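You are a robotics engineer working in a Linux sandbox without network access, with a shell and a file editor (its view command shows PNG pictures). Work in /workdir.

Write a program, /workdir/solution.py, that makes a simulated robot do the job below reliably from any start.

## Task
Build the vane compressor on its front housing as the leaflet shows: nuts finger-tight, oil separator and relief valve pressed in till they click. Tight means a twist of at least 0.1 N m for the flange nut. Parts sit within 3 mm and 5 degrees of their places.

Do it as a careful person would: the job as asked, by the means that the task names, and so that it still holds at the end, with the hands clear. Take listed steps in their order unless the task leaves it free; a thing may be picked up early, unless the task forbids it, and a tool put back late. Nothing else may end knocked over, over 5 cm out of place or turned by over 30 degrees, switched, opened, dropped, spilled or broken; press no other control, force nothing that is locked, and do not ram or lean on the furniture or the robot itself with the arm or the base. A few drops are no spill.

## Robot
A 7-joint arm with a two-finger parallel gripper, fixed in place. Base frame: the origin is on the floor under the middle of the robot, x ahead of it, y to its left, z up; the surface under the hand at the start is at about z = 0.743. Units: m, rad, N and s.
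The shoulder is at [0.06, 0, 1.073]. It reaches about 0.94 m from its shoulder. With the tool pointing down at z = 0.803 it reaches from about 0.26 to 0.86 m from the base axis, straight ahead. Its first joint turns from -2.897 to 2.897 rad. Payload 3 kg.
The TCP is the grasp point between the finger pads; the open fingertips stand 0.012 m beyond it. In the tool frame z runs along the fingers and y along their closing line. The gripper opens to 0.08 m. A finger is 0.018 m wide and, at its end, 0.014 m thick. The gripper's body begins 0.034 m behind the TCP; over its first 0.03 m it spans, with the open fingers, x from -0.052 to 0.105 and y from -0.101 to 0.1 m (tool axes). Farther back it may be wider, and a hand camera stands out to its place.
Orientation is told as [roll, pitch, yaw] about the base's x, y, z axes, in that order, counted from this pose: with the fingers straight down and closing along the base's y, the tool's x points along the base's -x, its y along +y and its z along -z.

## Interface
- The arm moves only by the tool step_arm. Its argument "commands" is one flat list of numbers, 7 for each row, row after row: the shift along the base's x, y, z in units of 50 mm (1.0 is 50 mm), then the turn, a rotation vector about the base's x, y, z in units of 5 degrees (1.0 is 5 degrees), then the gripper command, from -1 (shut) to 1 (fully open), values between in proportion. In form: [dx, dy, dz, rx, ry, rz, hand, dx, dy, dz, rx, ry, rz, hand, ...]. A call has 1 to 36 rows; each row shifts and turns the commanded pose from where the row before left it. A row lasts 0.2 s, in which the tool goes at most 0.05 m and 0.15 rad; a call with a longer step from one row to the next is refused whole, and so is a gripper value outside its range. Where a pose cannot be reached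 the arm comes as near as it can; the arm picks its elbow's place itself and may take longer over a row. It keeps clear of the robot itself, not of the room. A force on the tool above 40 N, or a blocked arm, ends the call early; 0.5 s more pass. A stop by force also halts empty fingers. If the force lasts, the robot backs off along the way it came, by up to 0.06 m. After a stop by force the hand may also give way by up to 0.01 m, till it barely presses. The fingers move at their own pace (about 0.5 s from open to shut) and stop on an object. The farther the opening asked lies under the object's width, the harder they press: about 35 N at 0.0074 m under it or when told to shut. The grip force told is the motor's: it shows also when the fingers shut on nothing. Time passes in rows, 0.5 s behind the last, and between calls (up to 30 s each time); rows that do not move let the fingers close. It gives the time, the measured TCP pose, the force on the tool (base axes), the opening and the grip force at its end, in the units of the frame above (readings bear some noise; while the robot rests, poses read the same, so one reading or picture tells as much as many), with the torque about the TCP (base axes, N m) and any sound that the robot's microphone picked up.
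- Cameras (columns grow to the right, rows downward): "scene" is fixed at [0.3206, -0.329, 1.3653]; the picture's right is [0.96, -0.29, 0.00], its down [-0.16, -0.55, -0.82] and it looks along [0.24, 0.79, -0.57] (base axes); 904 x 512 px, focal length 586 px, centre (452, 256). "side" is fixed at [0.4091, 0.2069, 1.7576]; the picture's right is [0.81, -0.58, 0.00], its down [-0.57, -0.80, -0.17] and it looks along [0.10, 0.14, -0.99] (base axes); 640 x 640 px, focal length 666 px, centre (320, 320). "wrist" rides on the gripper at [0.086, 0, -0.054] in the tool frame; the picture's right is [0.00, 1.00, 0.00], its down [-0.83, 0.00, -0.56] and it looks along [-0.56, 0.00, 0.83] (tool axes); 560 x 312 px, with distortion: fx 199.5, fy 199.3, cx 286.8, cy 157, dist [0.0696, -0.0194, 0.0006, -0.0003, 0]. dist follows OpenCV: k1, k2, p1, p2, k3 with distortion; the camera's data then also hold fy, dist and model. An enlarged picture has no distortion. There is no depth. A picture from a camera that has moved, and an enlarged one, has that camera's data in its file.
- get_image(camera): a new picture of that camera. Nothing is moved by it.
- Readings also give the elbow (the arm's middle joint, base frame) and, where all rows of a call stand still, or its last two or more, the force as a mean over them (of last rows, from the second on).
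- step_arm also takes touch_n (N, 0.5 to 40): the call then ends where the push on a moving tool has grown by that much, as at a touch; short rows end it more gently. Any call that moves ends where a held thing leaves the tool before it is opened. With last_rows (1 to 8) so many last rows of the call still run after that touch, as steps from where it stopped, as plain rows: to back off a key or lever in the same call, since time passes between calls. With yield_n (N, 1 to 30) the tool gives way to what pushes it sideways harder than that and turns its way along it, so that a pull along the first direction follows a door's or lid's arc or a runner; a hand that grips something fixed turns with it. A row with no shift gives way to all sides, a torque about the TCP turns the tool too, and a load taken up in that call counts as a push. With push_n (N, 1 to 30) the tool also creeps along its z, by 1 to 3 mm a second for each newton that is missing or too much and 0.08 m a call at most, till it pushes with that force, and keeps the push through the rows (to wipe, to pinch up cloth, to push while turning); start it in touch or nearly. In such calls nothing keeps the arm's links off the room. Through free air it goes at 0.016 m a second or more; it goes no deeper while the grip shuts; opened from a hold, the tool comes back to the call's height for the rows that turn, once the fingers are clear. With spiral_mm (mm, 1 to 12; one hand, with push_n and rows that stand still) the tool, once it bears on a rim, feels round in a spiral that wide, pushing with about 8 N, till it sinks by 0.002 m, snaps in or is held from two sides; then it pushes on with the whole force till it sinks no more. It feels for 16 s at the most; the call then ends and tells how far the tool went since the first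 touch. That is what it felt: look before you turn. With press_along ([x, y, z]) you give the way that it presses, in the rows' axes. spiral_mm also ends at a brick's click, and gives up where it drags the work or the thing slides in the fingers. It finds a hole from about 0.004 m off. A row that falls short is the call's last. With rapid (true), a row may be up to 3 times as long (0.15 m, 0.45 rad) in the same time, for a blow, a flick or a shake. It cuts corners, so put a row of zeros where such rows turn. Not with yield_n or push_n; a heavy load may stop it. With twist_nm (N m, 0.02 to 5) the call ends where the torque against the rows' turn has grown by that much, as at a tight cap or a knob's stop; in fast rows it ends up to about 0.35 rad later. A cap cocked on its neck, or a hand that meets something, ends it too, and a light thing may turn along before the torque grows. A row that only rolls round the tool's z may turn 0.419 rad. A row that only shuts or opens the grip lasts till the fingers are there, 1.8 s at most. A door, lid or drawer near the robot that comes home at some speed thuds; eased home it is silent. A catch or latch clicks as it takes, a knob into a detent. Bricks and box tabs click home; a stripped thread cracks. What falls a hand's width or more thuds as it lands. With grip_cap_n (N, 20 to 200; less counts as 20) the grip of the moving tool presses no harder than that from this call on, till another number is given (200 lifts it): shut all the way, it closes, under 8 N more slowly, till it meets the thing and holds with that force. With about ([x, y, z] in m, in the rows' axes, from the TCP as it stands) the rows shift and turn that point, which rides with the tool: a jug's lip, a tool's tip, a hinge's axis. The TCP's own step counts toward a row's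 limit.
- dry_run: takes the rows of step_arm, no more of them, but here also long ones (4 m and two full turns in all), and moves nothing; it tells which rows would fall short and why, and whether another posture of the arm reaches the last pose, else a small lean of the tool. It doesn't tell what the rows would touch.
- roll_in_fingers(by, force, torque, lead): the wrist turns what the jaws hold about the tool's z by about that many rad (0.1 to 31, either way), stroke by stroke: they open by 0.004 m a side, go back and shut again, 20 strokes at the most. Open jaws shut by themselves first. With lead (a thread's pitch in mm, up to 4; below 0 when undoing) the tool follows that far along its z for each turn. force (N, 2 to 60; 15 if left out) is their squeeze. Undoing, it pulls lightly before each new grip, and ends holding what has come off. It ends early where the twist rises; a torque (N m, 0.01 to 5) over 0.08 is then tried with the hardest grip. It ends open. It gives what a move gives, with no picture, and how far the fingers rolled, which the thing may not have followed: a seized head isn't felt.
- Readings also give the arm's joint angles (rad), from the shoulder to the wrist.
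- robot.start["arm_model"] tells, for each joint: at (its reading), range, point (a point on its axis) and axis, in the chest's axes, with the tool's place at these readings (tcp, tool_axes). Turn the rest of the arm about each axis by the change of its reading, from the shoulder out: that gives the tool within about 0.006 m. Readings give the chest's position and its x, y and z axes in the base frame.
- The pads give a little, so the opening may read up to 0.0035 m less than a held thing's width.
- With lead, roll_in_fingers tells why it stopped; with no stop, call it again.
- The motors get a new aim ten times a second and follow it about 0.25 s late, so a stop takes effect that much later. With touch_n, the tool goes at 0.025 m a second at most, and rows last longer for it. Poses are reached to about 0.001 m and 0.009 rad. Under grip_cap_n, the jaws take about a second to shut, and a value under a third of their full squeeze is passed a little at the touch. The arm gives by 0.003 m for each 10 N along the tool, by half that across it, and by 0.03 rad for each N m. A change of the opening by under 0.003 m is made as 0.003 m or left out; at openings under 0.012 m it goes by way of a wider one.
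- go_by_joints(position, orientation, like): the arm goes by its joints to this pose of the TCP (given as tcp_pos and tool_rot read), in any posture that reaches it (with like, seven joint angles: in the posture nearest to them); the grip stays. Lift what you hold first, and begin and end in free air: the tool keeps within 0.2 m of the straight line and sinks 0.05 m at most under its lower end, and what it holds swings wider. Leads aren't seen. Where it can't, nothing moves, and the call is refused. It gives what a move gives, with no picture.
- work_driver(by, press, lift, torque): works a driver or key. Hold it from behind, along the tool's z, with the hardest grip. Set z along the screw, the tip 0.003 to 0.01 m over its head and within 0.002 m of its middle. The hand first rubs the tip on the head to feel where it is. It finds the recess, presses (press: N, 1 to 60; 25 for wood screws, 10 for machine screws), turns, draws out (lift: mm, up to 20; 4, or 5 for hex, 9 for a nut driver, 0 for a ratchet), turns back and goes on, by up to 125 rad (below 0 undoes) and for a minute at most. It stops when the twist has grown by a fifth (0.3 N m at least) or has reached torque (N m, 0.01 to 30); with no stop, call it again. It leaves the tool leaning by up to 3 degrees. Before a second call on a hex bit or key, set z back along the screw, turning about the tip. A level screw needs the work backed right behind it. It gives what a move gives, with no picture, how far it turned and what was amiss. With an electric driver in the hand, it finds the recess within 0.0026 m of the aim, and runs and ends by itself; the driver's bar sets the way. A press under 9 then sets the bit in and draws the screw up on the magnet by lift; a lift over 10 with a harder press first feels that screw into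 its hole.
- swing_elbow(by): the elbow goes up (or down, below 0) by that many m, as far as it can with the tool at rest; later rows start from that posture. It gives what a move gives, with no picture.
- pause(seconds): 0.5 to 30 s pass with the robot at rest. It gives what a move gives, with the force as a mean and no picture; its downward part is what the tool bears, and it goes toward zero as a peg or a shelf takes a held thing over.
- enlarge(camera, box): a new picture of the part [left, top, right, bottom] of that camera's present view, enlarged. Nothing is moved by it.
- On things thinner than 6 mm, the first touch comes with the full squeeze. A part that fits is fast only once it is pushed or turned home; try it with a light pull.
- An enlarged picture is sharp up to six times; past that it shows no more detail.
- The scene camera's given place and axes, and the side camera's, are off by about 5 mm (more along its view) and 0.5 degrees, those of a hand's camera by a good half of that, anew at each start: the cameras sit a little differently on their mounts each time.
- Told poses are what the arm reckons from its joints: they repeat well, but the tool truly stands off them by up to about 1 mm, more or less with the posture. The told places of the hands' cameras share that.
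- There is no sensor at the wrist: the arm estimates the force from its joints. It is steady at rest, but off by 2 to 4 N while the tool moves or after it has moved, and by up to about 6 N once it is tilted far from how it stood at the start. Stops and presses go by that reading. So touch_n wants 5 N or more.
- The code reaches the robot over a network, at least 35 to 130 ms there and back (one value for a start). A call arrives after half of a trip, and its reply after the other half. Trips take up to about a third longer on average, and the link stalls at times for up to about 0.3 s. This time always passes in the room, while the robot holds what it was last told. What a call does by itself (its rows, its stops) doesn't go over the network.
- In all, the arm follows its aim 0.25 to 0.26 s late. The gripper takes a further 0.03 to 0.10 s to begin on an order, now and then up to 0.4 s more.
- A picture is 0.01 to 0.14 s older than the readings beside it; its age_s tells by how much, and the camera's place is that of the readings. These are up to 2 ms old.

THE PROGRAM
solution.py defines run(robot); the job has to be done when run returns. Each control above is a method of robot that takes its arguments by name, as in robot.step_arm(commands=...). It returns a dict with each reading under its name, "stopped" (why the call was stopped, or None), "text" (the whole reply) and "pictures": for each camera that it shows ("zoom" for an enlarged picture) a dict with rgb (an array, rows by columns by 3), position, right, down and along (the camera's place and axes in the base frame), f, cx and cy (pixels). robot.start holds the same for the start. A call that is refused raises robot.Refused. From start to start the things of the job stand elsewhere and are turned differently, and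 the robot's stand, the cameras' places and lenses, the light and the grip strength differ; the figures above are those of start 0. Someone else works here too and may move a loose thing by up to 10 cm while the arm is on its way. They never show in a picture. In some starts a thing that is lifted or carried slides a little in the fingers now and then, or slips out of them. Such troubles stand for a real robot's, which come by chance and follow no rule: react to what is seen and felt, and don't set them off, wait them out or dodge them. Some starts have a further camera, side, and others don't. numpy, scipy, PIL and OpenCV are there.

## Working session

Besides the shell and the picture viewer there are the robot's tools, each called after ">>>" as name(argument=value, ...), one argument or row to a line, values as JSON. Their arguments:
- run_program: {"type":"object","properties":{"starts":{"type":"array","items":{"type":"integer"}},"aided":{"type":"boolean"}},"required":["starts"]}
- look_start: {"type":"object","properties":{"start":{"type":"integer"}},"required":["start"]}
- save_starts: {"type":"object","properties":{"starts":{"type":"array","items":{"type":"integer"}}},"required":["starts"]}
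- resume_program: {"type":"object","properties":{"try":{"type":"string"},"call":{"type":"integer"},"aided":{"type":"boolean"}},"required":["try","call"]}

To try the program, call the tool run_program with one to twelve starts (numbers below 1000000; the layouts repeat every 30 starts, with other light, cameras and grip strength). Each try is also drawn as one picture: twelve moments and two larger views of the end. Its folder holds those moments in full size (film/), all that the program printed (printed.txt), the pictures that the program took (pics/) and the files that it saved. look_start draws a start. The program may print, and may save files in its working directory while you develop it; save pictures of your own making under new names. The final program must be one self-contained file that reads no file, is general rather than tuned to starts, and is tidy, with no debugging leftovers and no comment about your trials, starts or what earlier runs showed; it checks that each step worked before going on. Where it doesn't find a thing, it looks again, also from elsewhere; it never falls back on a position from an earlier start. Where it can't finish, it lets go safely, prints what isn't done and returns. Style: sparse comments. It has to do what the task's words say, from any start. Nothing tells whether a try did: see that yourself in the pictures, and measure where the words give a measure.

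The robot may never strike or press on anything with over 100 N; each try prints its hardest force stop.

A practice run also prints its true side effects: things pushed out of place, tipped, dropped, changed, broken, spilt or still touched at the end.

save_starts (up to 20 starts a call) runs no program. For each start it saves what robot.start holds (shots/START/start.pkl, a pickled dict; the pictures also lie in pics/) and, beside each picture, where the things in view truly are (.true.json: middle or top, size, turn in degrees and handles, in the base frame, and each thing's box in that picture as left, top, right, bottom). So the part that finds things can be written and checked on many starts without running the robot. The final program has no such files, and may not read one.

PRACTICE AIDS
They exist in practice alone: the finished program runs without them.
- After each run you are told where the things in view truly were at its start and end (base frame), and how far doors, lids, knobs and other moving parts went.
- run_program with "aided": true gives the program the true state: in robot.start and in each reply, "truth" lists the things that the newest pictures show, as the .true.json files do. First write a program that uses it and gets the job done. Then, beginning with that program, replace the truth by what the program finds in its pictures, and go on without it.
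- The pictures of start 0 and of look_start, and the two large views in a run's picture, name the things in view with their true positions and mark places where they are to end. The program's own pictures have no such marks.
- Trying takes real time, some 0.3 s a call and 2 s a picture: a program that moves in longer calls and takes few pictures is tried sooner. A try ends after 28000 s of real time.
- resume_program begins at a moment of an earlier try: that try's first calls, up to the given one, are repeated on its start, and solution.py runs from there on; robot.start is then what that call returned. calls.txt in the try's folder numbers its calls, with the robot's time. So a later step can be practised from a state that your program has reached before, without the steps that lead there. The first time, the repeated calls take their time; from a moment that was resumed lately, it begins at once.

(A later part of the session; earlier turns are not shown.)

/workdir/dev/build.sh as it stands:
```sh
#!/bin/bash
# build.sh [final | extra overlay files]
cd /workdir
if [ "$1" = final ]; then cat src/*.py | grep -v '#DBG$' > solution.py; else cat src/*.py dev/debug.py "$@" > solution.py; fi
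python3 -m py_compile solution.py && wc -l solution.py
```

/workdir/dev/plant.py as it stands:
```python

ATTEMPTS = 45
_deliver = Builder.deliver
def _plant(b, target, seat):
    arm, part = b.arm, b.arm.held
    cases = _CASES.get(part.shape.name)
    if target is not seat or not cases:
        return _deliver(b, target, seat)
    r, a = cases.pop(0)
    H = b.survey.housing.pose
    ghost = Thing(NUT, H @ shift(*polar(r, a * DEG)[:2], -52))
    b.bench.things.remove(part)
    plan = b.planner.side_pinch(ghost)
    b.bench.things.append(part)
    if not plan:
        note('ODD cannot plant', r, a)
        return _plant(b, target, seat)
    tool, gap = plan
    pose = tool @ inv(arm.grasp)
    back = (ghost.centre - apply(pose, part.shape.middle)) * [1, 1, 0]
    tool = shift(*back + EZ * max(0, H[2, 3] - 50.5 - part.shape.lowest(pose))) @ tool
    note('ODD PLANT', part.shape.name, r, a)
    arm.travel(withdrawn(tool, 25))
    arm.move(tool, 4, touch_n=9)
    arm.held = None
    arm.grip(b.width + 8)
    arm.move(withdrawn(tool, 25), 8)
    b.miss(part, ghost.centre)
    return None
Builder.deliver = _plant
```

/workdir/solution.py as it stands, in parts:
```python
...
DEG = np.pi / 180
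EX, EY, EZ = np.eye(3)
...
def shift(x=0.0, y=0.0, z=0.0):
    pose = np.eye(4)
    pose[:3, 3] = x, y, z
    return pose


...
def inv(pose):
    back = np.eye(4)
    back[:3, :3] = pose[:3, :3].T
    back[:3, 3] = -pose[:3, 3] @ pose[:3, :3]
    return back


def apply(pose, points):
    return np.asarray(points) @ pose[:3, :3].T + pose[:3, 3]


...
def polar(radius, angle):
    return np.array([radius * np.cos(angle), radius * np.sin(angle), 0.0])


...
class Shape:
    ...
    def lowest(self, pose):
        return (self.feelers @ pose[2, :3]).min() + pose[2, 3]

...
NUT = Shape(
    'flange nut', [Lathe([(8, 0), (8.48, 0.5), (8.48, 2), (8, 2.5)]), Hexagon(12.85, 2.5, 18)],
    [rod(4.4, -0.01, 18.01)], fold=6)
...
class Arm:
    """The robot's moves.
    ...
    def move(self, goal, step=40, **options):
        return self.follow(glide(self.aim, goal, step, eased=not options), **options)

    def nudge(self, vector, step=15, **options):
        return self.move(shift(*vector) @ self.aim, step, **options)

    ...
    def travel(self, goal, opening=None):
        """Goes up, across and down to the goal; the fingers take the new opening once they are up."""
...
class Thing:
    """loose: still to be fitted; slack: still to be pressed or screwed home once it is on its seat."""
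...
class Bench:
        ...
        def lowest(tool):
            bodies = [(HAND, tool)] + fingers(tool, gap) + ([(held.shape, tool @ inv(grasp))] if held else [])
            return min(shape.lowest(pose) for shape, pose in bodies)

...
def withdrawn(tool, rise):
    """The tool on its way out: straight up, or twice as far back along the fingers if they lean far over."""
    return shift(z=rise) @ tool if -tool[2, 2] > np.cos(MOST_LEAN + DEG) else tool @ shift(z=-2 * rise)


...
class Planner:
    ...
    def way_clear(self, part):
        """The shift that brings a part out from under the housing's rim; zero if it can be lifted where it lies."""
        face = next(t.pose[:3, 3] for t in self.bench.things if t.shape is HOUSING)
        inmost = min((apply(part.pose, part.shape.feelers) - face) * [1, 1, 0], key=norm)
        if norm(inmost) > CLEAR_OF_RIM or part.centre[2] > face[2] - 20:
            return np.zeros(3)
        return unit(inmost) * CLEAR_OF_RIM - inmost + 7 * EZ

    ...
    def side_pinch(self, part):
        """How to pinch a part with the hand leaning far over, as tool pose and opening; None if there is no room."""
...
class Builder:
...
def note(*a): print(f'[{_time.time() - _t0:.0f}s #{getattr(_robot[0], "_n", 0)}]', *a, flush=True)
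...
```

```bash
cd /workdir; sed -n 330,548p src/h_job.py
```

```text
                break
        d = (apply(seen, shape.middle) - apply(pose, shape.middle)) @ frame[:3, :3]  #DBG
        if score < 0.5 or norm(d) > 1.2 or norm(between(pose, seen)) > 1.5 * DEG: note('  grasp now', f'{score:.2f}({d[0]:.1f},{d[1]:.1f},{d[2]:.1f}){norm(between(pose, seen)) / DEG:.1f}deg')  #DBG
        if score > 0.35:
            arm.grasp = inv(seen) @ arm.pose

    def drift(self, guide, view, pose, part):
        """How far the guide seems shifted in this view, with the part at this pose in front of it."""
        screens = self.bench.others(guide, part) + [(part.shape, pose)]
        slack = RESTING if view.pose[2, 2] < -0.45 else SIDEWAYS * [1, 1, 1, 1, 1, 1e-5]
        seen = refine(guide.shape, guide.pose, [view], slack, spin(heading(view.pose[:3, 2])), screens)
        if guide.shape is ROTOR and match(ROTOR, seen, [view], screens) < 0.6:
            fits = [refine(ROTOR, guide.pose @ spin(a * DEG), [view], screens=screens) for a in range(-32, 33, 8)]
            seen = best_of((match(ROTOR, p, [view], screens), p) for p in fits)[1]
        drift = seen[:3, 3] - guide.pose[:3, 3]
        note('  drift', guide.shape.name, np.array(evidence(guide.shape, seen, [view], screens)), drift, round(between(guide.pose, seen)[2] / DEG, 1), 'yaw', round(heading(-self.arm.pose[:3, 0]) / DEG))  #DBG
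        if norm(drift) > 3.5 or match(guide.shape, seen, [view], screens) < 0.3:
            return np.zeros(3)
        if guide.shape is ROTOR:
            guide.pose = placed(seen, guide.pose[:3, 3])
        return drift

    def lead_in(self, place, goal, attempt):
        """Lowers the part by feel; True once it is far enough in to be let go."""
        arm, shape = self.arm, self.arm.held.shape
        depth, tool = place.depth(goal), goal @ arm.grasp
        foot = apply(inv(tool), apply(goal, shape.middle) - EZ * shape.middle[2])
        if not arm.move(shift(z=depth + 3) @ tool, 5, touch_n=12):
            arm.settle(shift(z=depth + 3) @ tool, foot)
            heights = np.r_[np.arange(depth + 2, depth - 6, -1.2), np.arange(depth - 6, 0, -3)]
            arm.follow([shift(z=h) @ tool for h in (*heights[heights > 0], 0, -0.7)], touch_n=8)
        else: note('ODD early touch', arm.force)  #DBG
        note('  led in', round(place.depth(arm.load_pose), 1), 'of', round(depth, 1), bool(arm.reading['stopped']), arm.force, (apply(arm.pose, foot) - apply(tool, foot))[:2])  #DBG
        enough = min(place.depths[-1], depth) - (2.5 if shape is NUT and attempt else 1)
        if place.depth(arm.load_pose) < enough and place.guide:
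            arm.press(9)
            note('  eased in', round(place.depth(arm.load_pose), 1))  #DBG
        if shape in SNAP_FITS and place.guide:
            return self.snap_in(place, enough, attempt)
        if place.depth(arm.load_pose) < enough and attempt and place.guide:
            arm.feel_in()
            note('  felt in', round(place.depth(arm.load_pose), 1), (apply(arm.pose, foot) - apply(tool, foot)) @ tool[:3, :3])  #DBG
        return place.depth(arm.load_pose) > enough

    def snap_in(self, seat, enough, attempt):
        """Presses the held part; True once it clicks or is seen to stand upright in its port, not on the rim."""
        arm = self.arm
        for feeling in (False, True):
            if feeling:
                arm.feel_in()
                note('  felt in', round(seat.depth(arm.load_pose), 1), arm.clicks)  #DBG
            if seat.depth(arm.load_pose) > enough:
                arm.press(22, seat.mouth)
                if arm.clicks:
                    return True
                self.measure_grasp(arm.look(apply(arm.load_pose, seat.shape.middle), 45))
                note('  no click', round(seat.depth(arm.load_pose), 1), round(tilt(arm.load_pose) / DEG, 1))  #DBG
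                if tilt(arm.load_pose) < 10 * DEG and seat.depth(arm.load_pose) > 3 - 0.7 * attempt:
                    return True
        return False

    def fasten(self, part, seat):
        if part.shape is BEARING:
            self.arm.press(10)
        elif part.shape is NUT:
            self.run_down(part, seat, FREE_THREAD)

    def let_go(self, opening):
        arm = self.arm
        if arm.held:
            arm.held.pose, arm.held = arm.load_pose, None
        for _ in range(3):
            with suppress(Blocked):
                arm.grip(opening)
                arm.nudge(30 * EZ, 10)
                return

    def index_rotor(self, rotor, vanes):
        """Turns the rotor on by one slot.

        The oval's narrow side pushes the newest vane right in, and the next slot comes clear of the studs.
        """
        arm, axis = self.arm, rotor.pose[:3, 3]
        goal = heading(self.survey.housing.pose[:3, 0]) - len(vanes) * SLOT_PITCH
        for _ in range(4):
            angle = wrap(heading(rotor.pose[:3, 0]) - goal)
            if abs(angle) < 3 * DEG:
                return
            _, azimuth, twist = posture(arm.aim)
            tool = tool_pose(axis + SHAFT_GRIP * EZ, azimuth + np.clip(twist, 0, 2.5))
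            with suppress(Setback):
                arm.travel(shift(z=24) @ tool, 28)
                arm.move(tool, 5, touch_n=9)
                arm.grip(0)
                if abs(arm.gap - 15.5) < 1.5:
                    with suppress(Blocked):
                        arm.roll(angle, 0)
                    note('  indexed', round(angle / DEG), arm.gap, arm.force, arm.reading['moment'], arm.reading['stopped'])  #DBG
                    for thing in (rotor, *vanes):
                        thing.pose = about(axis, between(tool, arm.pose) * EZ) @ thing.pose
            self.let_go(28)
        raise Unfinished('the rotor does not turn')

    def run_down(self, nut, seat, free_turn):
        """Turns the gripped nut, at last in short steps, till it resists so that its corners pry the jaws apart.

        That takes the full squeeze times the width of a flat, over 0.2 N m.
        """
        arm = self.arm
        flats = np.clip(arm.gap, 11.5, 12.5)
        for _ in range(60):
            room = posture(arm.aim)[2] - STROKE_END
            if room < 0.25:
                arm.roll(-STROKE, 20)
                room += STROKE
                if abs(arm.aim[2, 3] - seat.pose[2, 3] - NUT_GRIP) > 0.3:
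                    arm.move(placed(arm.aim, [*arm.aim[:2, 3], seat.pose[2, 3] + NUT_GRIP]), 3)
            angle = np.clip(free_turn, 0.25, room)
            free_turn -= angle
            arm.roll(angle, 0)
            if free_turn < 0 or abs(arm.gap - flats) > 0.7: note('  turned', round(free_turn, 1), round(arm.gap, 1), arm.force, arm.reading['moment'][2], round(arm.pose[2, 3] - seat.pose[2, 3] - FINGERTIP, 1))  #DBG
            if abs(arm.gap - flats) > 0.7:
                nut.slack = arm.gap < flats
                return

    def tighten(self, nut, seat, height):
        arm = self.arm
        point = [*nut.pose[:2, 3], seat.pose[2, 3] + NUT_GRIP]
        tools = [tool_pose(point, heading(nut.pose[:3, 0]) + k * 60 * DEG) for k in range(6)]
        tool = min(tools, key=lambda t: abs(posture(t)[2] - 0.3))
        arm.travel(shift(z=height + 12) @ tool, 20)
        arm.move(tool, 5, touch_n=8)
        arm.grip(0)
        self.run_down(nut, seat, (height - 1) * FREE_THREAD / seat.mouth)
        arm.grip(20)
        arm.nudge(30 * EZ, 10)

    def finish(self, part, seat):
        """Sees the part home on its seat; False if it will not go."""
        # A black vane in its black slot is easier to feel than to see.
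        height = FLUSH if part.shape is VANE else self.gauge(part, seat)
        for _ in range(3):
            if height < FLUSH and not part.slack:
                break
            if part.shape is NUT:
                self.tighten(part, seat, height)
                height = self.gauge(part, seat)
            else:
                height = self.press_home(part, seat)
                part.slack = part.shape in SNAP_FITS and not self.arm.clicks and height > 0.7
                self.gauge(part, seat, height)
        return height < FLUSH and not part.slack

    def gauge(self, part, seat, felt=None):
        """Looks for the part on its seat; returns how far it stands proud. If in doubt, it is felt for first."""
        shape, screens = part.shape, self.bench.others(part)
        top = apply(seat.pose, EZ * shape.high[2])
        for view in itertools.islice(self.survey.watch(top, max(shape.radius, 45), [part]), 3):
            drift = self.drift(seat.guide, view, seat.pose, part)
            home = shift(*drift) @ seat.pose
            starts = [home @ spin(a) for a in np.arange(0, 1.2, 0.2)] if shape.fold > 2 else [home]
            fits = [refine(shape, p, [view], screens=screens, spread=1) for p in starts]
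            score, pose = best_of((match(shape, p, [view], screens) * (norm((p - home)[:2, 3]) < 2.6), p) for p in fits)
            note('  gauge', np.array(evidence(shape, pose, [view], screens)), desc(inv(home) @ pose))  #DBG
            rising, cocked = np.array([[1e-3, 1e-3, 5, 1e-5, 1e-5, 1], [1, 1, 1, 0.1, 0.1, 1]])
            heights = np.arange(2.5, seat.mouth + 2, 3) if felt is None else [felt]
            fits = [refine(shape, shift(z=h) @ placed(pose, home[:3, 3]), [view], rising, screens=screens)
                    for h in heights if score < 0.6 and h > FLUSH]
            fits = [refine(shape, p, [view], slack, screens=screens, spread=spread)
                    for p in fits for slack, spread in ((RESTING, 0.5), (cocked, 1.5))]
            fits = [p for p in fits if p[2, 3] > home[2, 3] + FLUSH and norm((p - home)[:2, 3]) < 2.6]
            note('     raised', [(round(float(p[2, 3] - home[2, 3]), 1), round(float(match(shape, p, [view], screens)), 2)) for p in fits])  #DBG
            score, pose = best_of([(score, pose)] + [(match(shape, p, [view], screens) - 0.05, p) for p in fits])
            show(view, [(shape, pose)], screens, f'gauge {score:.2f} {pose[2, 3] - home[2, 3]:.1f}')  #DBG
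            note('  gauged', round(score, 2), round(pose[2, 3] - home[2, 3], 1) + 0)  #DBG
            if score > (0.25 if shape is SLEEVE else 0.35):
                part.pose = nearest_twin(shape, shift(*-drift) @ pose, seat.pose)
                return pose[2, 3] - home[2, 3]
        if felt is None and shape is not NUT and (shape not in SNAP_FITS or self.arm.clicks):
            return seat.mouth
        raise Slipped(f'the {shape.name} is not on its seat')

    def press_home(self, part, seat):
        """Presses on the part with the fingertips; returns how far it still stands proud."""
        arm, shape = self.arm, part.shape
        gap = 16 if shape in (BEARING, PLATE) else 0
        spots = {CYLINDER: [(42, 0), (-42, 0)], VANE: [(3, 0), (3, 3)]}.get(shape, [(0, 0)])
        tools = [(0, tool_pose(apply(seat.pose, [*spot, shape.high[2] + FINGERTIP + 1]), yaw))
                 for spot in spots for yaw in heading(seat.pose[:3, 0]) + np.arange(24) * 15 * DEG]
        tool = self.planner.easiest(tools, [(0, gap)], part)[1]
        if tool is None:
            raise Setback(f'the fingers cannot get at the top of the {shape.name}')
        arm.travel(shift(z=seat.mouth - seat.depth(part.pose) + 6) @ tool, gap)
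        arm.move(tool, 5, touch_n=7)
        height = arm.pose[2, 3] - tool[2, 3] + 1
        if shape is BEARING or shape in SNAP_FITS:
            height = arm.press(PRESS_FORCE)[2, 3] - tool[2, 3] + 1
        elif height > FLUSH:
            height = arm.press(12)[2, 3] - tool[2, 3] + 1
        note('  pressed to', round(height, 1))  #DBG
        arm.nudge(25 * EZ, 10)
        return height

    def withdraw(self):
        if self.arm.held:
            self.set_down()
        self.arm.park()


def run(robot):
    builder = Builder(robot)
    try:
        builder.build()
    except (Setback, Unfinished, robot.Refused) as trouble:
        print(f'Stopped: {trouble}')
    with suppress(Setback, robot.Refused):
        builder.withdraw()
    left = [step[0].name for step in STEPS[builder.done:]]
    print('Not fitted: ' + ', '.join(left) if left else 'The compressor is built.')
```

```bash
cd /workdir; grep -v "^ *<" runs/050_start66/printed.txt | grep -E "ODD|^[A-Za-z]|plan |gripped|heard" | cut -c1-220 | head -70
```

```text
[1s #1] plan 0.53 Seat True part (91.5,-74.7,-62.0) yaw 147.2 tilt 0.0 grasp (0.0,0.0,19.5) yaw 0.0 tilt 0.0 27.5 lean 0 strain 0
[7s #7]   gripped 12.4 41.2 [ 0.   0.1 -0.6]
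[10s #9] ODD PLANT flange nut 55 55
[165s #37] plan 3.6 Spot False part (31.8,46.0,-43.4) yaw 118.3 tilt 93.5 grasp (9.5,0.0,21.4) yaw 0.0 tilt 55.0 27.5 lean 38 strain 0
[173s #45]   gripped 10.6 40.7 [-13.2   1.2   6.4]
stopped in row 5: the force on the tool passed its limit at 47 N (the readings are from after the stop); the commanded pose is now the measured one
stopped in row 3: the force on the tool passed its limit at 48 N (the readings are from after the stop); the commanded pose is now the measured one
stopped in row 3: the force on the tool passed its limit at 49 N (the readings are from after the stop); the commanded pose is now the measured one
stopped in row 3: the force on the tool passed its limit at 48 N (the readings are from after the stop); the commanded pose is now the measured one
stopped in row 3: the force on the tool passed its limit at 54 N (the readings are from after the stop); the commanded pose is now the measured one
the flange nut slipped out of the fingers
[537s #169] ODD fish (25.5,43.1,-43.4) yaw 102.2 tilt 93.5 (array([ 1.03,  0.18, -0.  ]), np.float64(-0.3717971113573965), np.float64(-1.0244662902380675)) 0 31.89665517009098
[546s #177] ODD fished [-0.22 -0.14  0.31] 12.4 [-4.4  2.7  1.5] [-0.284, 1.105, -0.127, 1.246, 0.939, 1.588, 0.623]
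the flange nut lay under the rim of the housing
[579s #190] plan 0.48 Seat True part (-122.5,-198.1,-62.0) yaw 163.0 tilt 0.0 grasp (0.0,0.0,19.5) yaw 0.0 tilt 0.0 27.5 lean 0 strain 0
[585s #197]   gripped 12.4 41.4 [-2.4  1.4  0. ]
[687s #233] plan 0.41 Seat True part (248.0,-60.8,-52.0) yaw 84.0 tilt 0.0 grasp (0.0,0.0,35.5) yaw 0.0 tilt 0.0 28 lean 0 strain 0
[697s #239]   gripped 13.0 41.1 [-0.9  2.7  0.8]
[701s #241] ODD PLANT relief valve 60 135
[800s #253] ODD fish (-23.9,39.9,-45.1) yaw -90.5 tilt 90.0 (array([-0.95,  0.35,  0.  ]), np.float64(0.23080090487855365), np.float64(0.9909295715174771)) 0 30.009132810794995
[811s #262] ODD fished [ 0.66 -0.    0.03] 14.6 [-0.1  1.9  3.1] [0.253, 1.141, -0.037, 1.159, -0.757, 1.555, -0.686]
stopped in row 7: the held thing left the tool; the commanded pose is now the measured one
[883s #264] ODD fish (-23.9,39.9,-45.1) yaw -90.5 tilt 90.0 (array([-1.05,  0.  ,  0.  ]), np.float64(0.2734905955978423), np.float64(1.297305731197054)) 0 27.0392855225532
[889s #271] ODD fished [-0.2   0.47  0.04] 0.0 [2.1 2.8 1.3] [0.302, 0.981, -0.075, 1.497, -0.997, 1.276, -0.693]
the relief valve lay where the fingers cannot take it
the relief valve lay where the fingers cannot take it
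[941s #293] plan 6.17 Spot False part (-66.2,26.4,-47.7) yaw 7.4 tilt 102.1 grasp (-9.5,0.0,26.4) yaw 0.0 tilt 55.0 28 lean 47 strain 0.5
[947s #300]   gripped 13.2 41.5 [-0.4  2.9  2.5]
[975s #319] plan 2.79 Seat True part (-111.1,-177.4,-54.9) yaw 127.2 tilt 90.0 grasp (-9.3,0.0,27.1) yaw 0.0 tilt 45.0 28 lean 45 strain 0
[982s #328]   gripped 12.8 41.4 [ 1.4  3.7 -1.2]
the relief valve is not on its seat
[1644s #409] plan 5.64 Spot False part (-3.2,-34.7,61.0) yaw 39.2 tilt 90.0 grasp (-1.3,8.8,19.0) yaw 20.0 tilt 90.0 52.0 lean 10 strain 0
[1653s #416]   gripped 37.0 41.4 [-1.1  1.9  0.9]
[1676s #436] plan 2.76 Seat True part (-107.2,-182.8,-54.9) yaw -88.8 tilt 90.0 grasp (-9.3,0.0,27.1) yaw 0.0 tilt 45.0 28 lean 45 strain 0
[1681s #444]   gripped 12.8 41.2 [0.8 1.7 1.6]
the relief valve is not on its seat
[1943s #489] plan 0.51 Seat True part (-0.5,-34.4,51.3) yaw 119.5 tilt 9.1 grasp (0.0,0.0,35.5) yaw 0.0 tilt 0.0 28 lean 9 strain 0
[1952s #495]   gripped 13.0 40.9 [-2.8 -0.1  0.7]
[2026s #508] heard snap
[2088s #522] plan 0.21 Seat True part (254.0,0.9,-52.0) yaw 84.0 tilt 0.0 grasp (0.0,0.0,35.5) yaw 0.0 tilt 0.0 36 lean 0 strain 0
[2094s #528]   gripped 22.0 41.1 [-0.6 -0.3 -0.2]
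[2098s #530] ODD PLANT oil separator 62 30
[2135s #544] plan 2.67 Seat True part (41.4,25.6,-41.0) yaw 112.0 tilt 90.0 grasp (-5.6,0.0,43.1) yaw 0.0 tilt 45.0 36 lean 45 strain 0
[2145s #552]   gripped 20.4 40.7 [-2.2  0.8 -1.5]
[2234s #571] heard snap
The compressor is built.
[2318s #591] ODD peak MB 550 cpu 447
```

```bash
cd /workdir; cat src/g_plan.py
```

```text
# ---------------------------------------------------------------- grasps

PAD_HALF = 8.8
LEAST_OPENING = 12.5
CLEAR_OF_RIM = 54
MOST_LEAN = 48 * DEG
SIDE_LEANS = np.arange(50, 69, 2) * DEG
STEEP = (0, 10, 20, 30, 45)
ANY_PITCH = STEEP + (55, 65, 90, 135, 155, 180)
Grasp = namedtuple('Grasp', 'cost pose width')
Plan = namedtuple('Plan', 'cost part grasp tool opening seat release')


def pinches(width, span, floors, at=np.eye(4), breadth=0.0, overhangs=(), pitches=ANY_PITCH, cost=0.0):
    """Grasps that close along y on a strip that runs along z.

    floors: how near the pads come to the part's far end; overhangs: how far they reach past the strip's middle.
    """
    strip = lattice(np.linspace(-0.4, 0.4, 3) * breadth, [0], np.arange(*span, 0.5))
    for pitch in sorted({sign * p * DEG for p in pitches for sign in (1, -1)}):
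        extent = PAD_HALF * (abs(np.cos(pitch)) + abs(np.sin(pitch)))
        offsets = [0] + [sign * (extent - o) for o in overhangs for sign in (1, -1) if o < extent]
        for offset, floor in itertools.product(offsets, floors):
            height = floor + extent if abs(pitch) < 2 else span[1] - floor - extent
            pad = shift(offset, 0, height) @ turn(EY * pitch) @ DOWN
            contact = (abs(apply(inv(pad), strip)) < PAD_HALF).all(1).sum() / 6
            if contact > 2:
                weakness = (0.07 * max(12 - contact, 0) + 2 / contact + 0.04 * abs(offset)
                            + 0.03 * max(floor - max(span[1] - 21, floors[0]), 0))
                yield Grasp(cost + abs(pitch) + weakness, at @ pad @ shift(z=PAD_HALF - FINGERTIP), width)


@cache
def grasps(shape):
    walls = [(16.8, spin(a) @ shift(y=41.5) @ spin(b)) for a in (np.pi / 2, -np.pi / 2) for b in (0, np.pi)]
    walls += [(22.8, spin(a) @ shift(y=38.5) @ spin(b)) for a in (0, np.pi) for b in (0, np.pi)]
    families = {
        BEARING: [pinches(24, (1, 14.6), (1.5, 4.5), overhangs=(10,))],
        CYLINDER: [pinches(width, (0, 40), (21, 26), at, pitches=STEEP, cost=width / 60) for width, at in walls],
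        ROTOR: [pinches(16, (78, 102), (81, 85), spin(k * 14.4 * DEG), pitches=STEEP + (65, 90)) for k in range(5)]
        + [pinches(54.5, (38, 77), (47,), spin(k * 14.4 * DEG), pitches=(65, 90, 115), cost=1) for k in range(5)],
        VANE: [pinches(4, (1, 38.5), (12, 18, 27), breadth=14, overhangs=(6.5, 5)),
               pinches(16, (1, 38.5), (12, 18), spin(np.pi / 2), 2.2, (1.5,), cost=0.5)],
        SLEEVE: [pinches(13, (1, 38.4), (12, 18, 24), overhangs=(5.3,))],
        PLATE: [pinches(36, (14, 25.5), (15.5,), spin(k * 15 * DEG), pitches=STEEP) for k in range(24)],
        NUT: [pinches(13.5, (2.5, 18), (1.5, 7), breadth=7, overhangs=(5.8,)),
              pinches(17, (0, 2.5), (-5,), pitches=(135, 155, 180))],
        VALVE: [pinches(14, (18, 36.5), (12, 23, 28), spin(k * 15 * DEG), overhangs=(5.8,)) for k in range(4)],
        SEPARATOR: [pinches(22, (8, 41.5), (14, 23, 28), overhangs=(9.5,))]}[shape]
    if shape.size < 60:
        _, half, length = shape.high
        across_ends = shift(0, -half, length / 2) @ turn(-EX * np.pi / 2)
        families.append(pinches(length, (0, 2 * half), (half / 4,), across_ends, 10, (4,), STEEP, cost=1))
    return sorted(itertools.chain(*families), key=lambda g: g.cost)


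def rolled_level(shape, pose):
    """The pose of a part on its side, rolled so that the fingers close level, if it is round or rolls in them."""
    rolls = (shape.fold == 0 or shape in (NUT, VALVE)) and abs(pose[2, 2]) < 0.98
    sides = 24 if shape is VALVE else 1
    return pose @ spin(wrap(sides * np.arctan2(pose[2, 1], pose[2, 0])) / sides) if rolls else pose


def withdrawn(tool, rise):
    """The tool on its way out: straight up, or twice as far back along the fingers if they lean far over."""
    return shift(z=rise) @ tool if -tool[2, 2] > np.cos(MOST_LEAN + DEG) else tool @ shift(z=-2 * rise)


def alike(a, b):
    """Whether two tool poses put the fingers in about the same places."""
    step = inv(a) @ b
    return norm(step[:3, 3]) < 8 and min(abs(step[1, 1]), step[2, 2]) > 0.96


class Seat:
    """Where a part goes, in its host's frame.

    mouth: the height over the seat at which the part begins to enter; depths: how far it is led in before
    it is let go, the deepest first; guide: the thing by which the camera finds the seat.
    """

    def __init__(self, shape, host, local, mouth, depths, guide=None):
        self.shape, self.host, self.local = shape, host, local
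        self.mouth, self.depths, self.guide = mouth, depths, guide or host

    @property
    def pose(self):
        return self.host.pose @ self.local

    def depth(self, pose):
        return self.mouth + (apply(self.pose, self.shape.middle) - apply(pose, self.shape.middle))[2]

    def placements(self, grasp):
        """(cost, pose) pairs in which the part can be let go."""
        poses = [self.pose @ twin for twin in self.shape.twins()]
        if self.shape is NUT:
            square = tilt(grasp @ DOWN) < 4 * DEG and norm(grasp[:2, 3]) < 2.2 and np.cos(6 * heading(grasp[:3, 0])) > 0
            poses = [pose for pose in poses if square and posture(pose @ grasp)[2] > 0]
        return [(0.01 * (self.depths[0] - depth), shift(z=self.mouth - depth) @ pose)
                for depth in self.depths for pose in poses]


class Spot:
    """A free place on the table, where a part is set down to be taken anew.

    lie: the way in which a lying part is to point, counted from the arm's reach.
    """
    depths, guide = (-2,), None

    def __init__(self, shape, point, lie):
        self.shape, self.point, self.lie = shape, point, lie

    def depth(self, pose):
        return self.point[2] - self.shape.lowest(pose)

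    def placements(self, grasp):
        shape = self.shape
        rocks = {BEARING: (0, 12, 24), NUT: (0, 10, 20), VANE: (), VALVE: (), SEPARATOR: ()}.get(shape, (0,))
        stances = [(angle * DEG, spin(k * 15 * DEG) @ turn(grasp[:3, 1] * sign * angle * DEG))
                   for angle in rocks for sign in (1, -1) for k in range(24)]
        if shape in FALLEN:
            hinge = EX if abs(grasp[2, 1]) > 0.9 else grasp[:3, 1]
            # A vane on its edge is let go at a slant, so that it tips over flat.
            rolls = (25, -25) if shape is VANE and abs(hinge[1]) > 0.9 else (0,)
            for angle, sign, roll in lattice((90, 115) if shape is NUT else (90,), (1, -1), rolls):
                lying = turn(hinge * sign * angle * DEG) @ spin(roll * DEG)
                stances.append((2 + angle * DEG, spin(heading(self.point) + self.lie - heading(lying[:3, 2])) @ lying))
        poses = [(cost, shift(*self.point - apply(s, shape.middle) * [1, 1, 0] - EZ * shape.lowest(s)) @ s)
                 for cost, s in stances]
        return [(cost + drop, shift(z=drop) @ pose) for cost, pose in poses for drop in (0, 4, 8, 12)]


class Planner:
    """Chooses poses for the hand. thwarted holds those in which it has just failed to take a part."""

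    def __init__(self, arm, bench):
        self.arm, self.bench = arm, bench
        self.thwarted = []

    def crowding(self, tool, gap, part, path=(np.eye(4),)):
        """The cost of what stands close to the hand along a path; infinite if the hand has no room."""
        costs = []
        for step in path:
            rooms = []
            for rise, least in ((0, 0.2), (3, 1.2), (9, 1.2), (25, 1.2)):
                rooms.append(self.bench.hand_room(withdrawn(step @ tool, rise), gap, [part]))
                if rooms[-1] < least or strain(step @ tool) > 1:
                    return np.inf
            clutter = self.bench.clutter_room(step @ tool, gap)
            costs.append(0.6 * ramp(rooms[1], 3.5, 1.2) + 0.4 * ramp(rooms[2], 9, 2)
                         + 1.5 * ramp(clutter, 25, 5) + 8 * (clutter < 3))
        return max(costs)

    def easiest(self, options, gaps, part, budget=np.inf, path=(np.eye(4),), most_lean=MOST_LEAN):
        """Of (cost, tool) options and (cost, gap) openings the best that the arm can take, as (cost, tool, gap)."""
        ranked, now = [], sum(posture(self.arm.aim)[1:])
        for cost, tool in options:
            repeats = sum(alike(tool, other) for other in self.thwarted)
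            if -tool[2, 2] > np.cos(most_lean) and abs(tool[2, 1]) < 0.55 and strain(tool) < 0.98 and repeats < 2:
                lean, azimuth, twist = posture(tool)
                effort = max(strain(tool), strain(shift(z=50) @ tool))
                ranked.append((cost + 0.5 * norm(lean) + 1.2 * effort ** 2 + abs(tool[2, 1]) + 1.5 * repeats
                               + 0.04 * abs(azimuth + twist - now) + 0.01 * (twist - MID_TWIST) ** 2, tool))
        best = budget, None, None
        for cost, tool in sorted(ranked, key=lambda r: r[0]):
            if cost > best[0] - 0.05 or self.bench.room(HAND, tool, [part]) < 1:
                continue
            for extra, gap in gaps:
                if cost + extra < best[0]:
                    total = cost + extra + self.crowding(tool, gap, part, path)
                    if total < best[0] and not self.arm.fails_at(tool):
                        best = total, tool, gap
        return best

    def release_pose(self, part, grasp, width, seat, budget=np.inf):
        options = [(cost, pose @ grasp) for cost, pose in seat.placements(grasp)]
        gaps = [(0, max(width + 7, LEAST_OPENING)), (0.15, max(width + 4, LEAST_OPENING))]
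        return self.easiest(options, gaps, part, budget)

    def way_clear(self, part):
        """The shift that brings a part out from under the housing's rim; zero if it can be lifted where it lies."""
        face = next(t.pose[:3, 3] for t in self.bench.things if t.shape is HOUSING)
        inmost = min((apply(part.pose, part.shape.feelers) - face) * [1, 1, 0], key=norm)
        if norm(inmost) > CLEAR_OF_RIM or part.centre[2] > face[2] - 20:
            return np.zeros(3)
        return unit(inmost) * CLEAR_OF_RIM - inmost + 7 * EZ

    def choose(self, part, seat):
        shape, pose, best = part.shape, rolled_level(part.shape, part.pose), None
        way = self.way_clear(part)
        path = [np.eye(4), shift(*way)] if way.any() else [np.eye(4)]
        for grasp in grasps(shape):
            if best and grasp.cost > (best.cost + best.grasp.cost) / 2:
                break
            if not any(-(p @ grasp.pose)[2, 2] > np.cos(MOST_LEAN) for _, p in seat.placements(grasp.pose)):
                continue
            gaps = [(0, grasp.width + 14), (0.15, grasp.width + 8), (0.6, grasp.width + 4.5)]
            options = [(0, pose @ twin @ grasp.pose) for twin in shape.twins()]
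            budget = (best.cost if best else np.inf) - grasp.cost
            taking, tool, gap = self.easiest(options, gaps, part, budget, path)
            bodies = [(HAND, grasp.pose)] + fingers(grasp.pose, grasp.width + 2.5)
            if tool is None or any(spacing(*body, shape, np.eye(4)) < 0 for body in bodies):
                continue
            giving, release, _ = self.release_pose(part, grasp.pose, grasp.width, seat, budget - taking)
            if release is not None:
                best = Plan(grasp.cost + taking + giving, part, grasp, tool, gap, seat, release)
        return best

    def plan(self, part, seat):
        """How to take a part so that it can be brought to the seat; None if there is no way."""
        for _ in range(15):
            plan = self.choose(part, seat)
            if not plan or self.arm.reaches(plan.tool) and self.arm.reaches(plan.release):
                return plan
        return None

    def can_take(self, part, way):
        """Whether the part can slide this way, and the hand has room to take it there."""
        shape, steps = part.shape, np.linspace(0, 1, int(norm(way) / 10) + 2)
        rooms = [self.bench.room(shape, shift(*way * share + 3 * EZ) @ part.pose, [part]) for share in steps]
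        if min(rooms) < min(rooms[0], 2) - 0.2 or not self.bench.bears(shape, shift(*way) @ part.pose, [part]):
            return False
        poses = [shift(*way) @ rolled_level(shape, part.pose) @ twin for twin in shape.twins()]
        return any(self.easiest([(0, p @ grasp.pose) for p in poses], [(0, grasp.width + 14)], part)[1] is not None
                   for grasp in grasps(shape))

    def drag(self, part, way):
        """How to draw a part along with a fingertip on its top, as tool pose and opening; None if there is no room."""
        path = [shift(*way * share) for share in np.linspace(0, 1, int(norm(way) / 12) + 2)]
        skin = apply(part.pose, part.shape.feelers) - part.centre
        top = part.centre + EZ * skin[norm(skin[:, :2], axis=1) < 13, 2].max(initial=0)
        facing = spin(heading(top - SHOULDER))
        leans = apply(facing, lattice((0, 0.15, -0.15), -np.r_[0, 0.1, 0.16:0.55:0.03, 0.6:0.85:0.07], [0]))
        plans = []
        for gap in (0, 80):
            options = []
            for yaw, lean, side in itertools.product(np.arange(36) * 10 * DEG, leans, (1, -1)):
                tool = tool_pose(np.zeros(3), yaw, lean)
                tips = apply(tool, lattice([-PAD_HALF, PAD_HALF], side * (gap / 2 + np.array([0, 14])), [FINGERTIP]))
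                contact = np.average(tips, axis=0, weights=np.exp((tips[:, 2].min() - tips[:, 2]) / 3))
                if side * tool[2, 1] < 0.03:
                    options.append((0, shift(*top - [*contact[:2], tips[:, 2].min()]) @ tool))
            plans.append(self.easiest(options, [(0, gap)], part, path=path))
        return self.first_in_reach(plans)

    def side_pinch(self, part):
        """How to pinch a part with the hand leaning far over, as tool pose and opening; None if there is no room."""
        skin, plans = apply(part.pose, part.shape.feelers), []
        floor, height = skin[:, 2].min(), np.ptp(skin[:, 2])
        for way in np.arange(36) * 10 * DEG:
            options = []
            for lean, rise in itertools.product(SIDE_LEANS, (0.8, height / 5)):
                tool = tool_pose(np.zeros(3), way + np.pi, polar(lean, way - np.pi / 2))
                corner = np.append(part.centre[:2], floor + rise) + polar(2, way)
                askew = abs(np.sin(2 * (heading(part.pose[:3, 2]) - way))) * np.sin(tilt(part.pose))
                options.append((askew, shift(*corner - apply(tool, [-PAD_HALF, 0, FINGERTIP])) @ tool))
            width = np.ptp(skin @ polar(1, way + np.pi / 2))
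            gaps = [(cost, width + spare) for cost, spare in ((0, 12), (0.3, 6)) if width + spare < 80]
            plans.append(self.easiest(options, gaps, part, most_lean=np.pi / 2))
        return self.first_in_reach(plans)

    def first_in_reach(self, plans):
        return next(((tool, gap) for _, tool, gap in sorted(plans, key=lambda p: p[0])
                     if tool is not None and self.arm.reaches(tool)), None)
```

```bash
cd /workdir/dev; python3 resume.py 034_start66 15 16; cat > /tmp/ov3.py <<'EOF'

_CASES = {'flange nut': [(48, 140), (56, 235)]}
_plant2 = Builder.deliver
_stage = ['catch']
def _catch(b, target, seat):
    arm, part = b.arm, b.arm.held
    if target is seat and _stage:
        _stage.pop()
        H = b.survey.housing.pose
        ghost = Thing(NUT, H @ shift(*polar(46, 140 * DEG)[:2], -52))
        b.bench.things.remove(part)
        tool, gap = b.planner.side_pinch(ghost)
        b.bench.things.append(part)
        pose = tool @ inv(arm.grasp)
        back = (ghost.centre - apply(pose, part.shape.middle)) * [1, 1, 0]
        tool = shift(*back + EZ * max(0, H[2, 3] - 50.5 - part.shape.lowest(pose))) @ tool
        arm.travel(withdrawn(tool, 25))
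        arm.move(tool, 4, touch_n=9)
        note('ODD CATCH staged', arm.force)
        arm.nudge(20 * EZ, 8)
        note('ODD CATCH lifted', arm.force)
        arm.nudge(100 * EZ, 25)
        note('ODD CATCH lifted more', arm.force)
    return _plant2(b, target, seat)
Builder.deliver = _catch
_wf = Arm.work_free
def _work_free(a):
    w = a.wary
    if w: note('ODD work_free', a.force, a.pose[:3, 3], bool(a.held))
    try: _wf(a)
    finally:
        if w: note('ODD work_free end', a.force, a.pose[:3, 3], a.wary, a.gap)
Arm.work_free = _work_free
_fo = Builder.fish_out
def _fish(b, part):
    # last case: no fishing, so that the top grasp with the sideways draw is used
    if not _CASES['flange nut'] and not _skipped:
        _skipped.append(1); note('ODD no fish', b.planner.way_clear(part)); return False
    return _fo(b, part)
_skipped = []
Builder.fish_out = _fish
EOF
./build.sh /tmp/ov.py dev/plant.py /tmp/ov3.py
```

```text
[]
2412 solution.py
```

>>> resume_program(
  try="034_start66",
  call=515,
)

```text
start 66: the program ran to its end; ended at 1738 s after 315 calls; force stops 1, the hardest at 40 N; side effects: none; picture: runs/053_start66/film.png
truly, at the start (base frame, m): needle bearing middle [0.505, 0.083, 0.749], turned -80.0 degrees; needle bearing middle [0.781, -0.015, 0.749], turned -75.0 degrees; oval cylinder middle [0.511, 0.186, 0.761], turned -13.0 degrees; slotted rotor middle [0.403, -0.055, 0.793], turned 126.0 degrees; vane middle [0.526, -0.154, 0.766], turned -19.0 degrees; vane middle [0.517, -0.178, 0.766], turned -19.0 degrees; vane middle [0.509, -0.203, 0.766], turned -19.0 degrees; vane middle [0.5, -0.227, 0.766], turned -19.0 degrees; vane middle [0.492, -0.252, 0.766], turned -19.0 degrees; valve sleeve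 middle [0.705, -0.269, 0.761], turned 148.0 degrees; valve sleeve middle [0.617, -0.105, 0.761], turned 134.0 degrees; end plate middle [0.684, 0.106, 0.754], turned -103.0 degrees; flange nut middle [0.494, -0.033, 0.75], turned -86.0 degrees; flange nut middle [0.592, 0.08, 0.75], turned 28.0 degrees; flange nut middle [0.56, 0.005, 0.75], turned -82.0 degrees; flange nut middle [0.564, -0.106, 0.75], turned -134.0 degrees
truly, at the end (base frame, m): needle bearing middle [0.659, -0.035, 0.861], turned -79.0 degrees; oval cylinder middle [0.658, -0.034, 0.823], turned -103.0 degrees; slotted rotor middle [0.659, -0.034, 0.817], turned 115.0 degrees; end plate middle [0.658, -0.035, 0.856], turned -103.0 degrees; flange nut middle [0.696, -0.019, 0.866], turned -54.0 degrees; flange nut middle [0.64, 0.002, 0.866], turned 65.0 degrees; flange nut middle [0.685, -0.065, 0.866], turned -55.0 degrees; flange nut middle [0.625, -0.059, 0.866], turned 125.0 degrees; oil separator middle [0.6, -0.282, 0.773], turned -109.0 degrees; relief valve middle [0.541, -0.261, 0.77], turned -109.0 degrees; vane rack middle [0.577, -0.227, 0.763], turned -109.0 degrees
```

```bash
cd /workdir; grep -v "^ *<" runs/053_start66/printed.txt | grep -E "ODD|^[A-Za-z]|plan |gripped|heard" | cut -c1-220 | head -70
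```

```text
[1s #1] plan 0.53 Seat True part (91.5,-74.7,-62.0) yaw 147.2 tilt 0.0 grasp (0.0,0.0,19.5) yaw 0.0 tilt 0.0 27.5 lean 0 strain 0
[9s #7]   gripped 12.4 41.2 [ 0.  -0.2 -0.9]
no free way for the arm
[19s #17] ODD PLANT flange nut 48 140
[577s #187] ODD fish (-35.2,26.7,-43.4) yaw -93.3 tilt 93.4 (array([-0.98,  0.36,  0.  ]), np.float64(0.24466339643916182), np.float64(0.9770670799568688)) 0 28.95123642840747
[586s #195] ODD fished [ 0.12  0.62 -0.29] 13.799999999999999 [1.5 2.9 2.7] [-0.087, 1.222, 0.55, 1.162, -1.244, 1.824, -0.534]
the flange nut lay under the rim of the housing
[617s #207] ODD unwinding [-1.932, 0.845, 2.379, 2.555, -0.56, 1.316, 0.541]
[626s #212] plan 0.49 Seat True part (-123.2,-192.5,-62.0) yaw 91.4 tilt 0.0 grasp (0.0,0.0,19.5) yaw 0.0 tilt 0.0 27.5 lean 0 strain 0
[633s #218]   gripped 12.4 40.9 [-0.7  1.6  0. ]
[637s #220] ODD PLANT flange nut 56 235
[714s #240] ODD no fish [-2.36  3.    7.  ]
[756s #241] ODD fish (-27.8,-46.5,-43.4) yaw 94.9 tilt 93.4 (array([-1.03, -0.18,  0.  ]), np.float64(0.3515918068022318), np.float64(1.3937374451920974)) 0 28.999546938267713
[764s #248] ODD fished [0.13 0.19 0.42] 12.6 [4.2 1.7 5.8] [0.37, 0.744, -0.084, 1.958, -1.182, 1.11, -0.503]
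[796s #253] ODD FORCE stopped in row 30: the force on the tool passed its limit at 40 N (the readings 
the flange nut lay where the fingers cannot take it
[798s #255] ODD work_free [-0.4 -0.7  0.8] [501.5 131.3 791.1] False
[801s #256] ODD work_free end [-2.3  0.6  0.8] [501.5 131.2 840.1] False 22.599999999999998
[812s #263] plan 0.47 Seat True part (-123.5,-192.9,-62.0) yaw 171.6 tilt 0.0 grasp (0.0,0.0,19.5) yaw 0.0 tilt 0.0 27.5 lean 0 strain 0
[818s #269]   gripped 12.4 41.1 [-2.1  0.8  0.4]
The compressor is built.
[948s #316] ODD peak MB 531 cpu 293
```

```bash
cd /workdir; head -3 runs/053_start66/calls.txt | cut -c1-200; grep -n -i -E "limit" runs/053_start66/calls.txt | cut -c1-300; awk 'NR>=764 && NR<=772' runs/053_start66/calls.txt | cut -c1-260; grep -v "^ *<" runs/053_start66/printed.txt | head -12 | cut -c1-300
```

```text
1 9.1 s step_arm
2 9.2 s enlarge
3 11.2 s dry_run
764 1601.7 s step_arm
765 1601.8 s dry_run
766 1609.0 s step_arm
767 1615.5 s step_arm
768 1616.5 s step_arm
769 1618.1 s step_arm
770 1622.1 s step_arm
771 1623.7 s step_arm
772 1625.7 s step_arm
[0s #1] resumed [ 0.2  -0.36  0.39]
[0s #1] checkpoint 15 [-0.07, 0.452, 0.042, 1.866, -0.021, 0.831, 0.29]
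[0s #1] ===== flange nut 15 926.6
[1s #1] plan 0.53 Seat True part (91.5,-74.7,-62.0) yaw 147.2 tilt 0.0 grasp (0.0,0.0,19.5) yaw 0.0 tilt 0.0 27.5 lean 0 strain 0
[5s #3]   recheck 0.74 [-0.25  0.12 -0.  ] 0.4
[8s #6]   settled 0 [-0.35 -0.04  0.19] [ 0.01  0.71 -0.01]
[9s #7]   gripped 12.4 41.2 [ 0.  -0.2 -0.9]
[13s #10] dry would fall short: row 12, 13, 14 (row 12: the arm is stretched; short by 0.012 m and 0.0 rad; no clear posture reaches the last pose from here; it does with the tool turned by [-0.105, -0.192, 0.471]  (722.3,39.7,790.4) yaw -120.0 tilt 116.0 [-0.97  0.56  0.  ] (np.float64(0.2598523532
[13s #11] dry would fall short: row 13, 14, 15 (row 13: the arm is stretched; short by 0.009 m and 0.0 rad; no clear posture reaches the last pose from here; it does with the tool turned by [-0.105, -0.192, 0.471]  (722.3,39.7,790.4) yaw -120.0 tilt 116.0 [-0.97  0.56  0.  ] (np.float64(0.2598523532
[14s #12] dry would fall short: row 15, 16 (row 15: the arm is stretched; short by 0.052 m and 0.0 rad; no clear posture reaches the last pose from here; it does with the tool turned by [-0.105, -0.192, 0.471] rad  (722.3,39.7,790.4) yaw -120.0 tilt 116.0 [-0.97  0.56  0.  ] (np.float64(0.2598523532
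[15s #13] dry would fall short: row 19, 20 (row 19: the arm is stretched; short by 0.053 m and 0.0 rad; no clear posture reaches the last pose from here; it does with the tool turned by [-0.105, -0.192, 0.471] rad  (722.3,39.7,790.4) yaw -120.0 tilt 116.0 [-0.97  0.56  0.  ] (np.float64(0.2598523532
[15s #14] dry would fall short: row 16, 17 (row 16: the arm is stretched; short by 0.049 m and 0.0 rad; no clear posture reaches the last pose from here; it does with the tool turned by [-0.105, -0.192, 0.471] rad  (722.3,39.7,790.4) yaw -120.0 tilt 116.0 [-0.97  0.56  0.  ] (np.float64(0.2598523532
```

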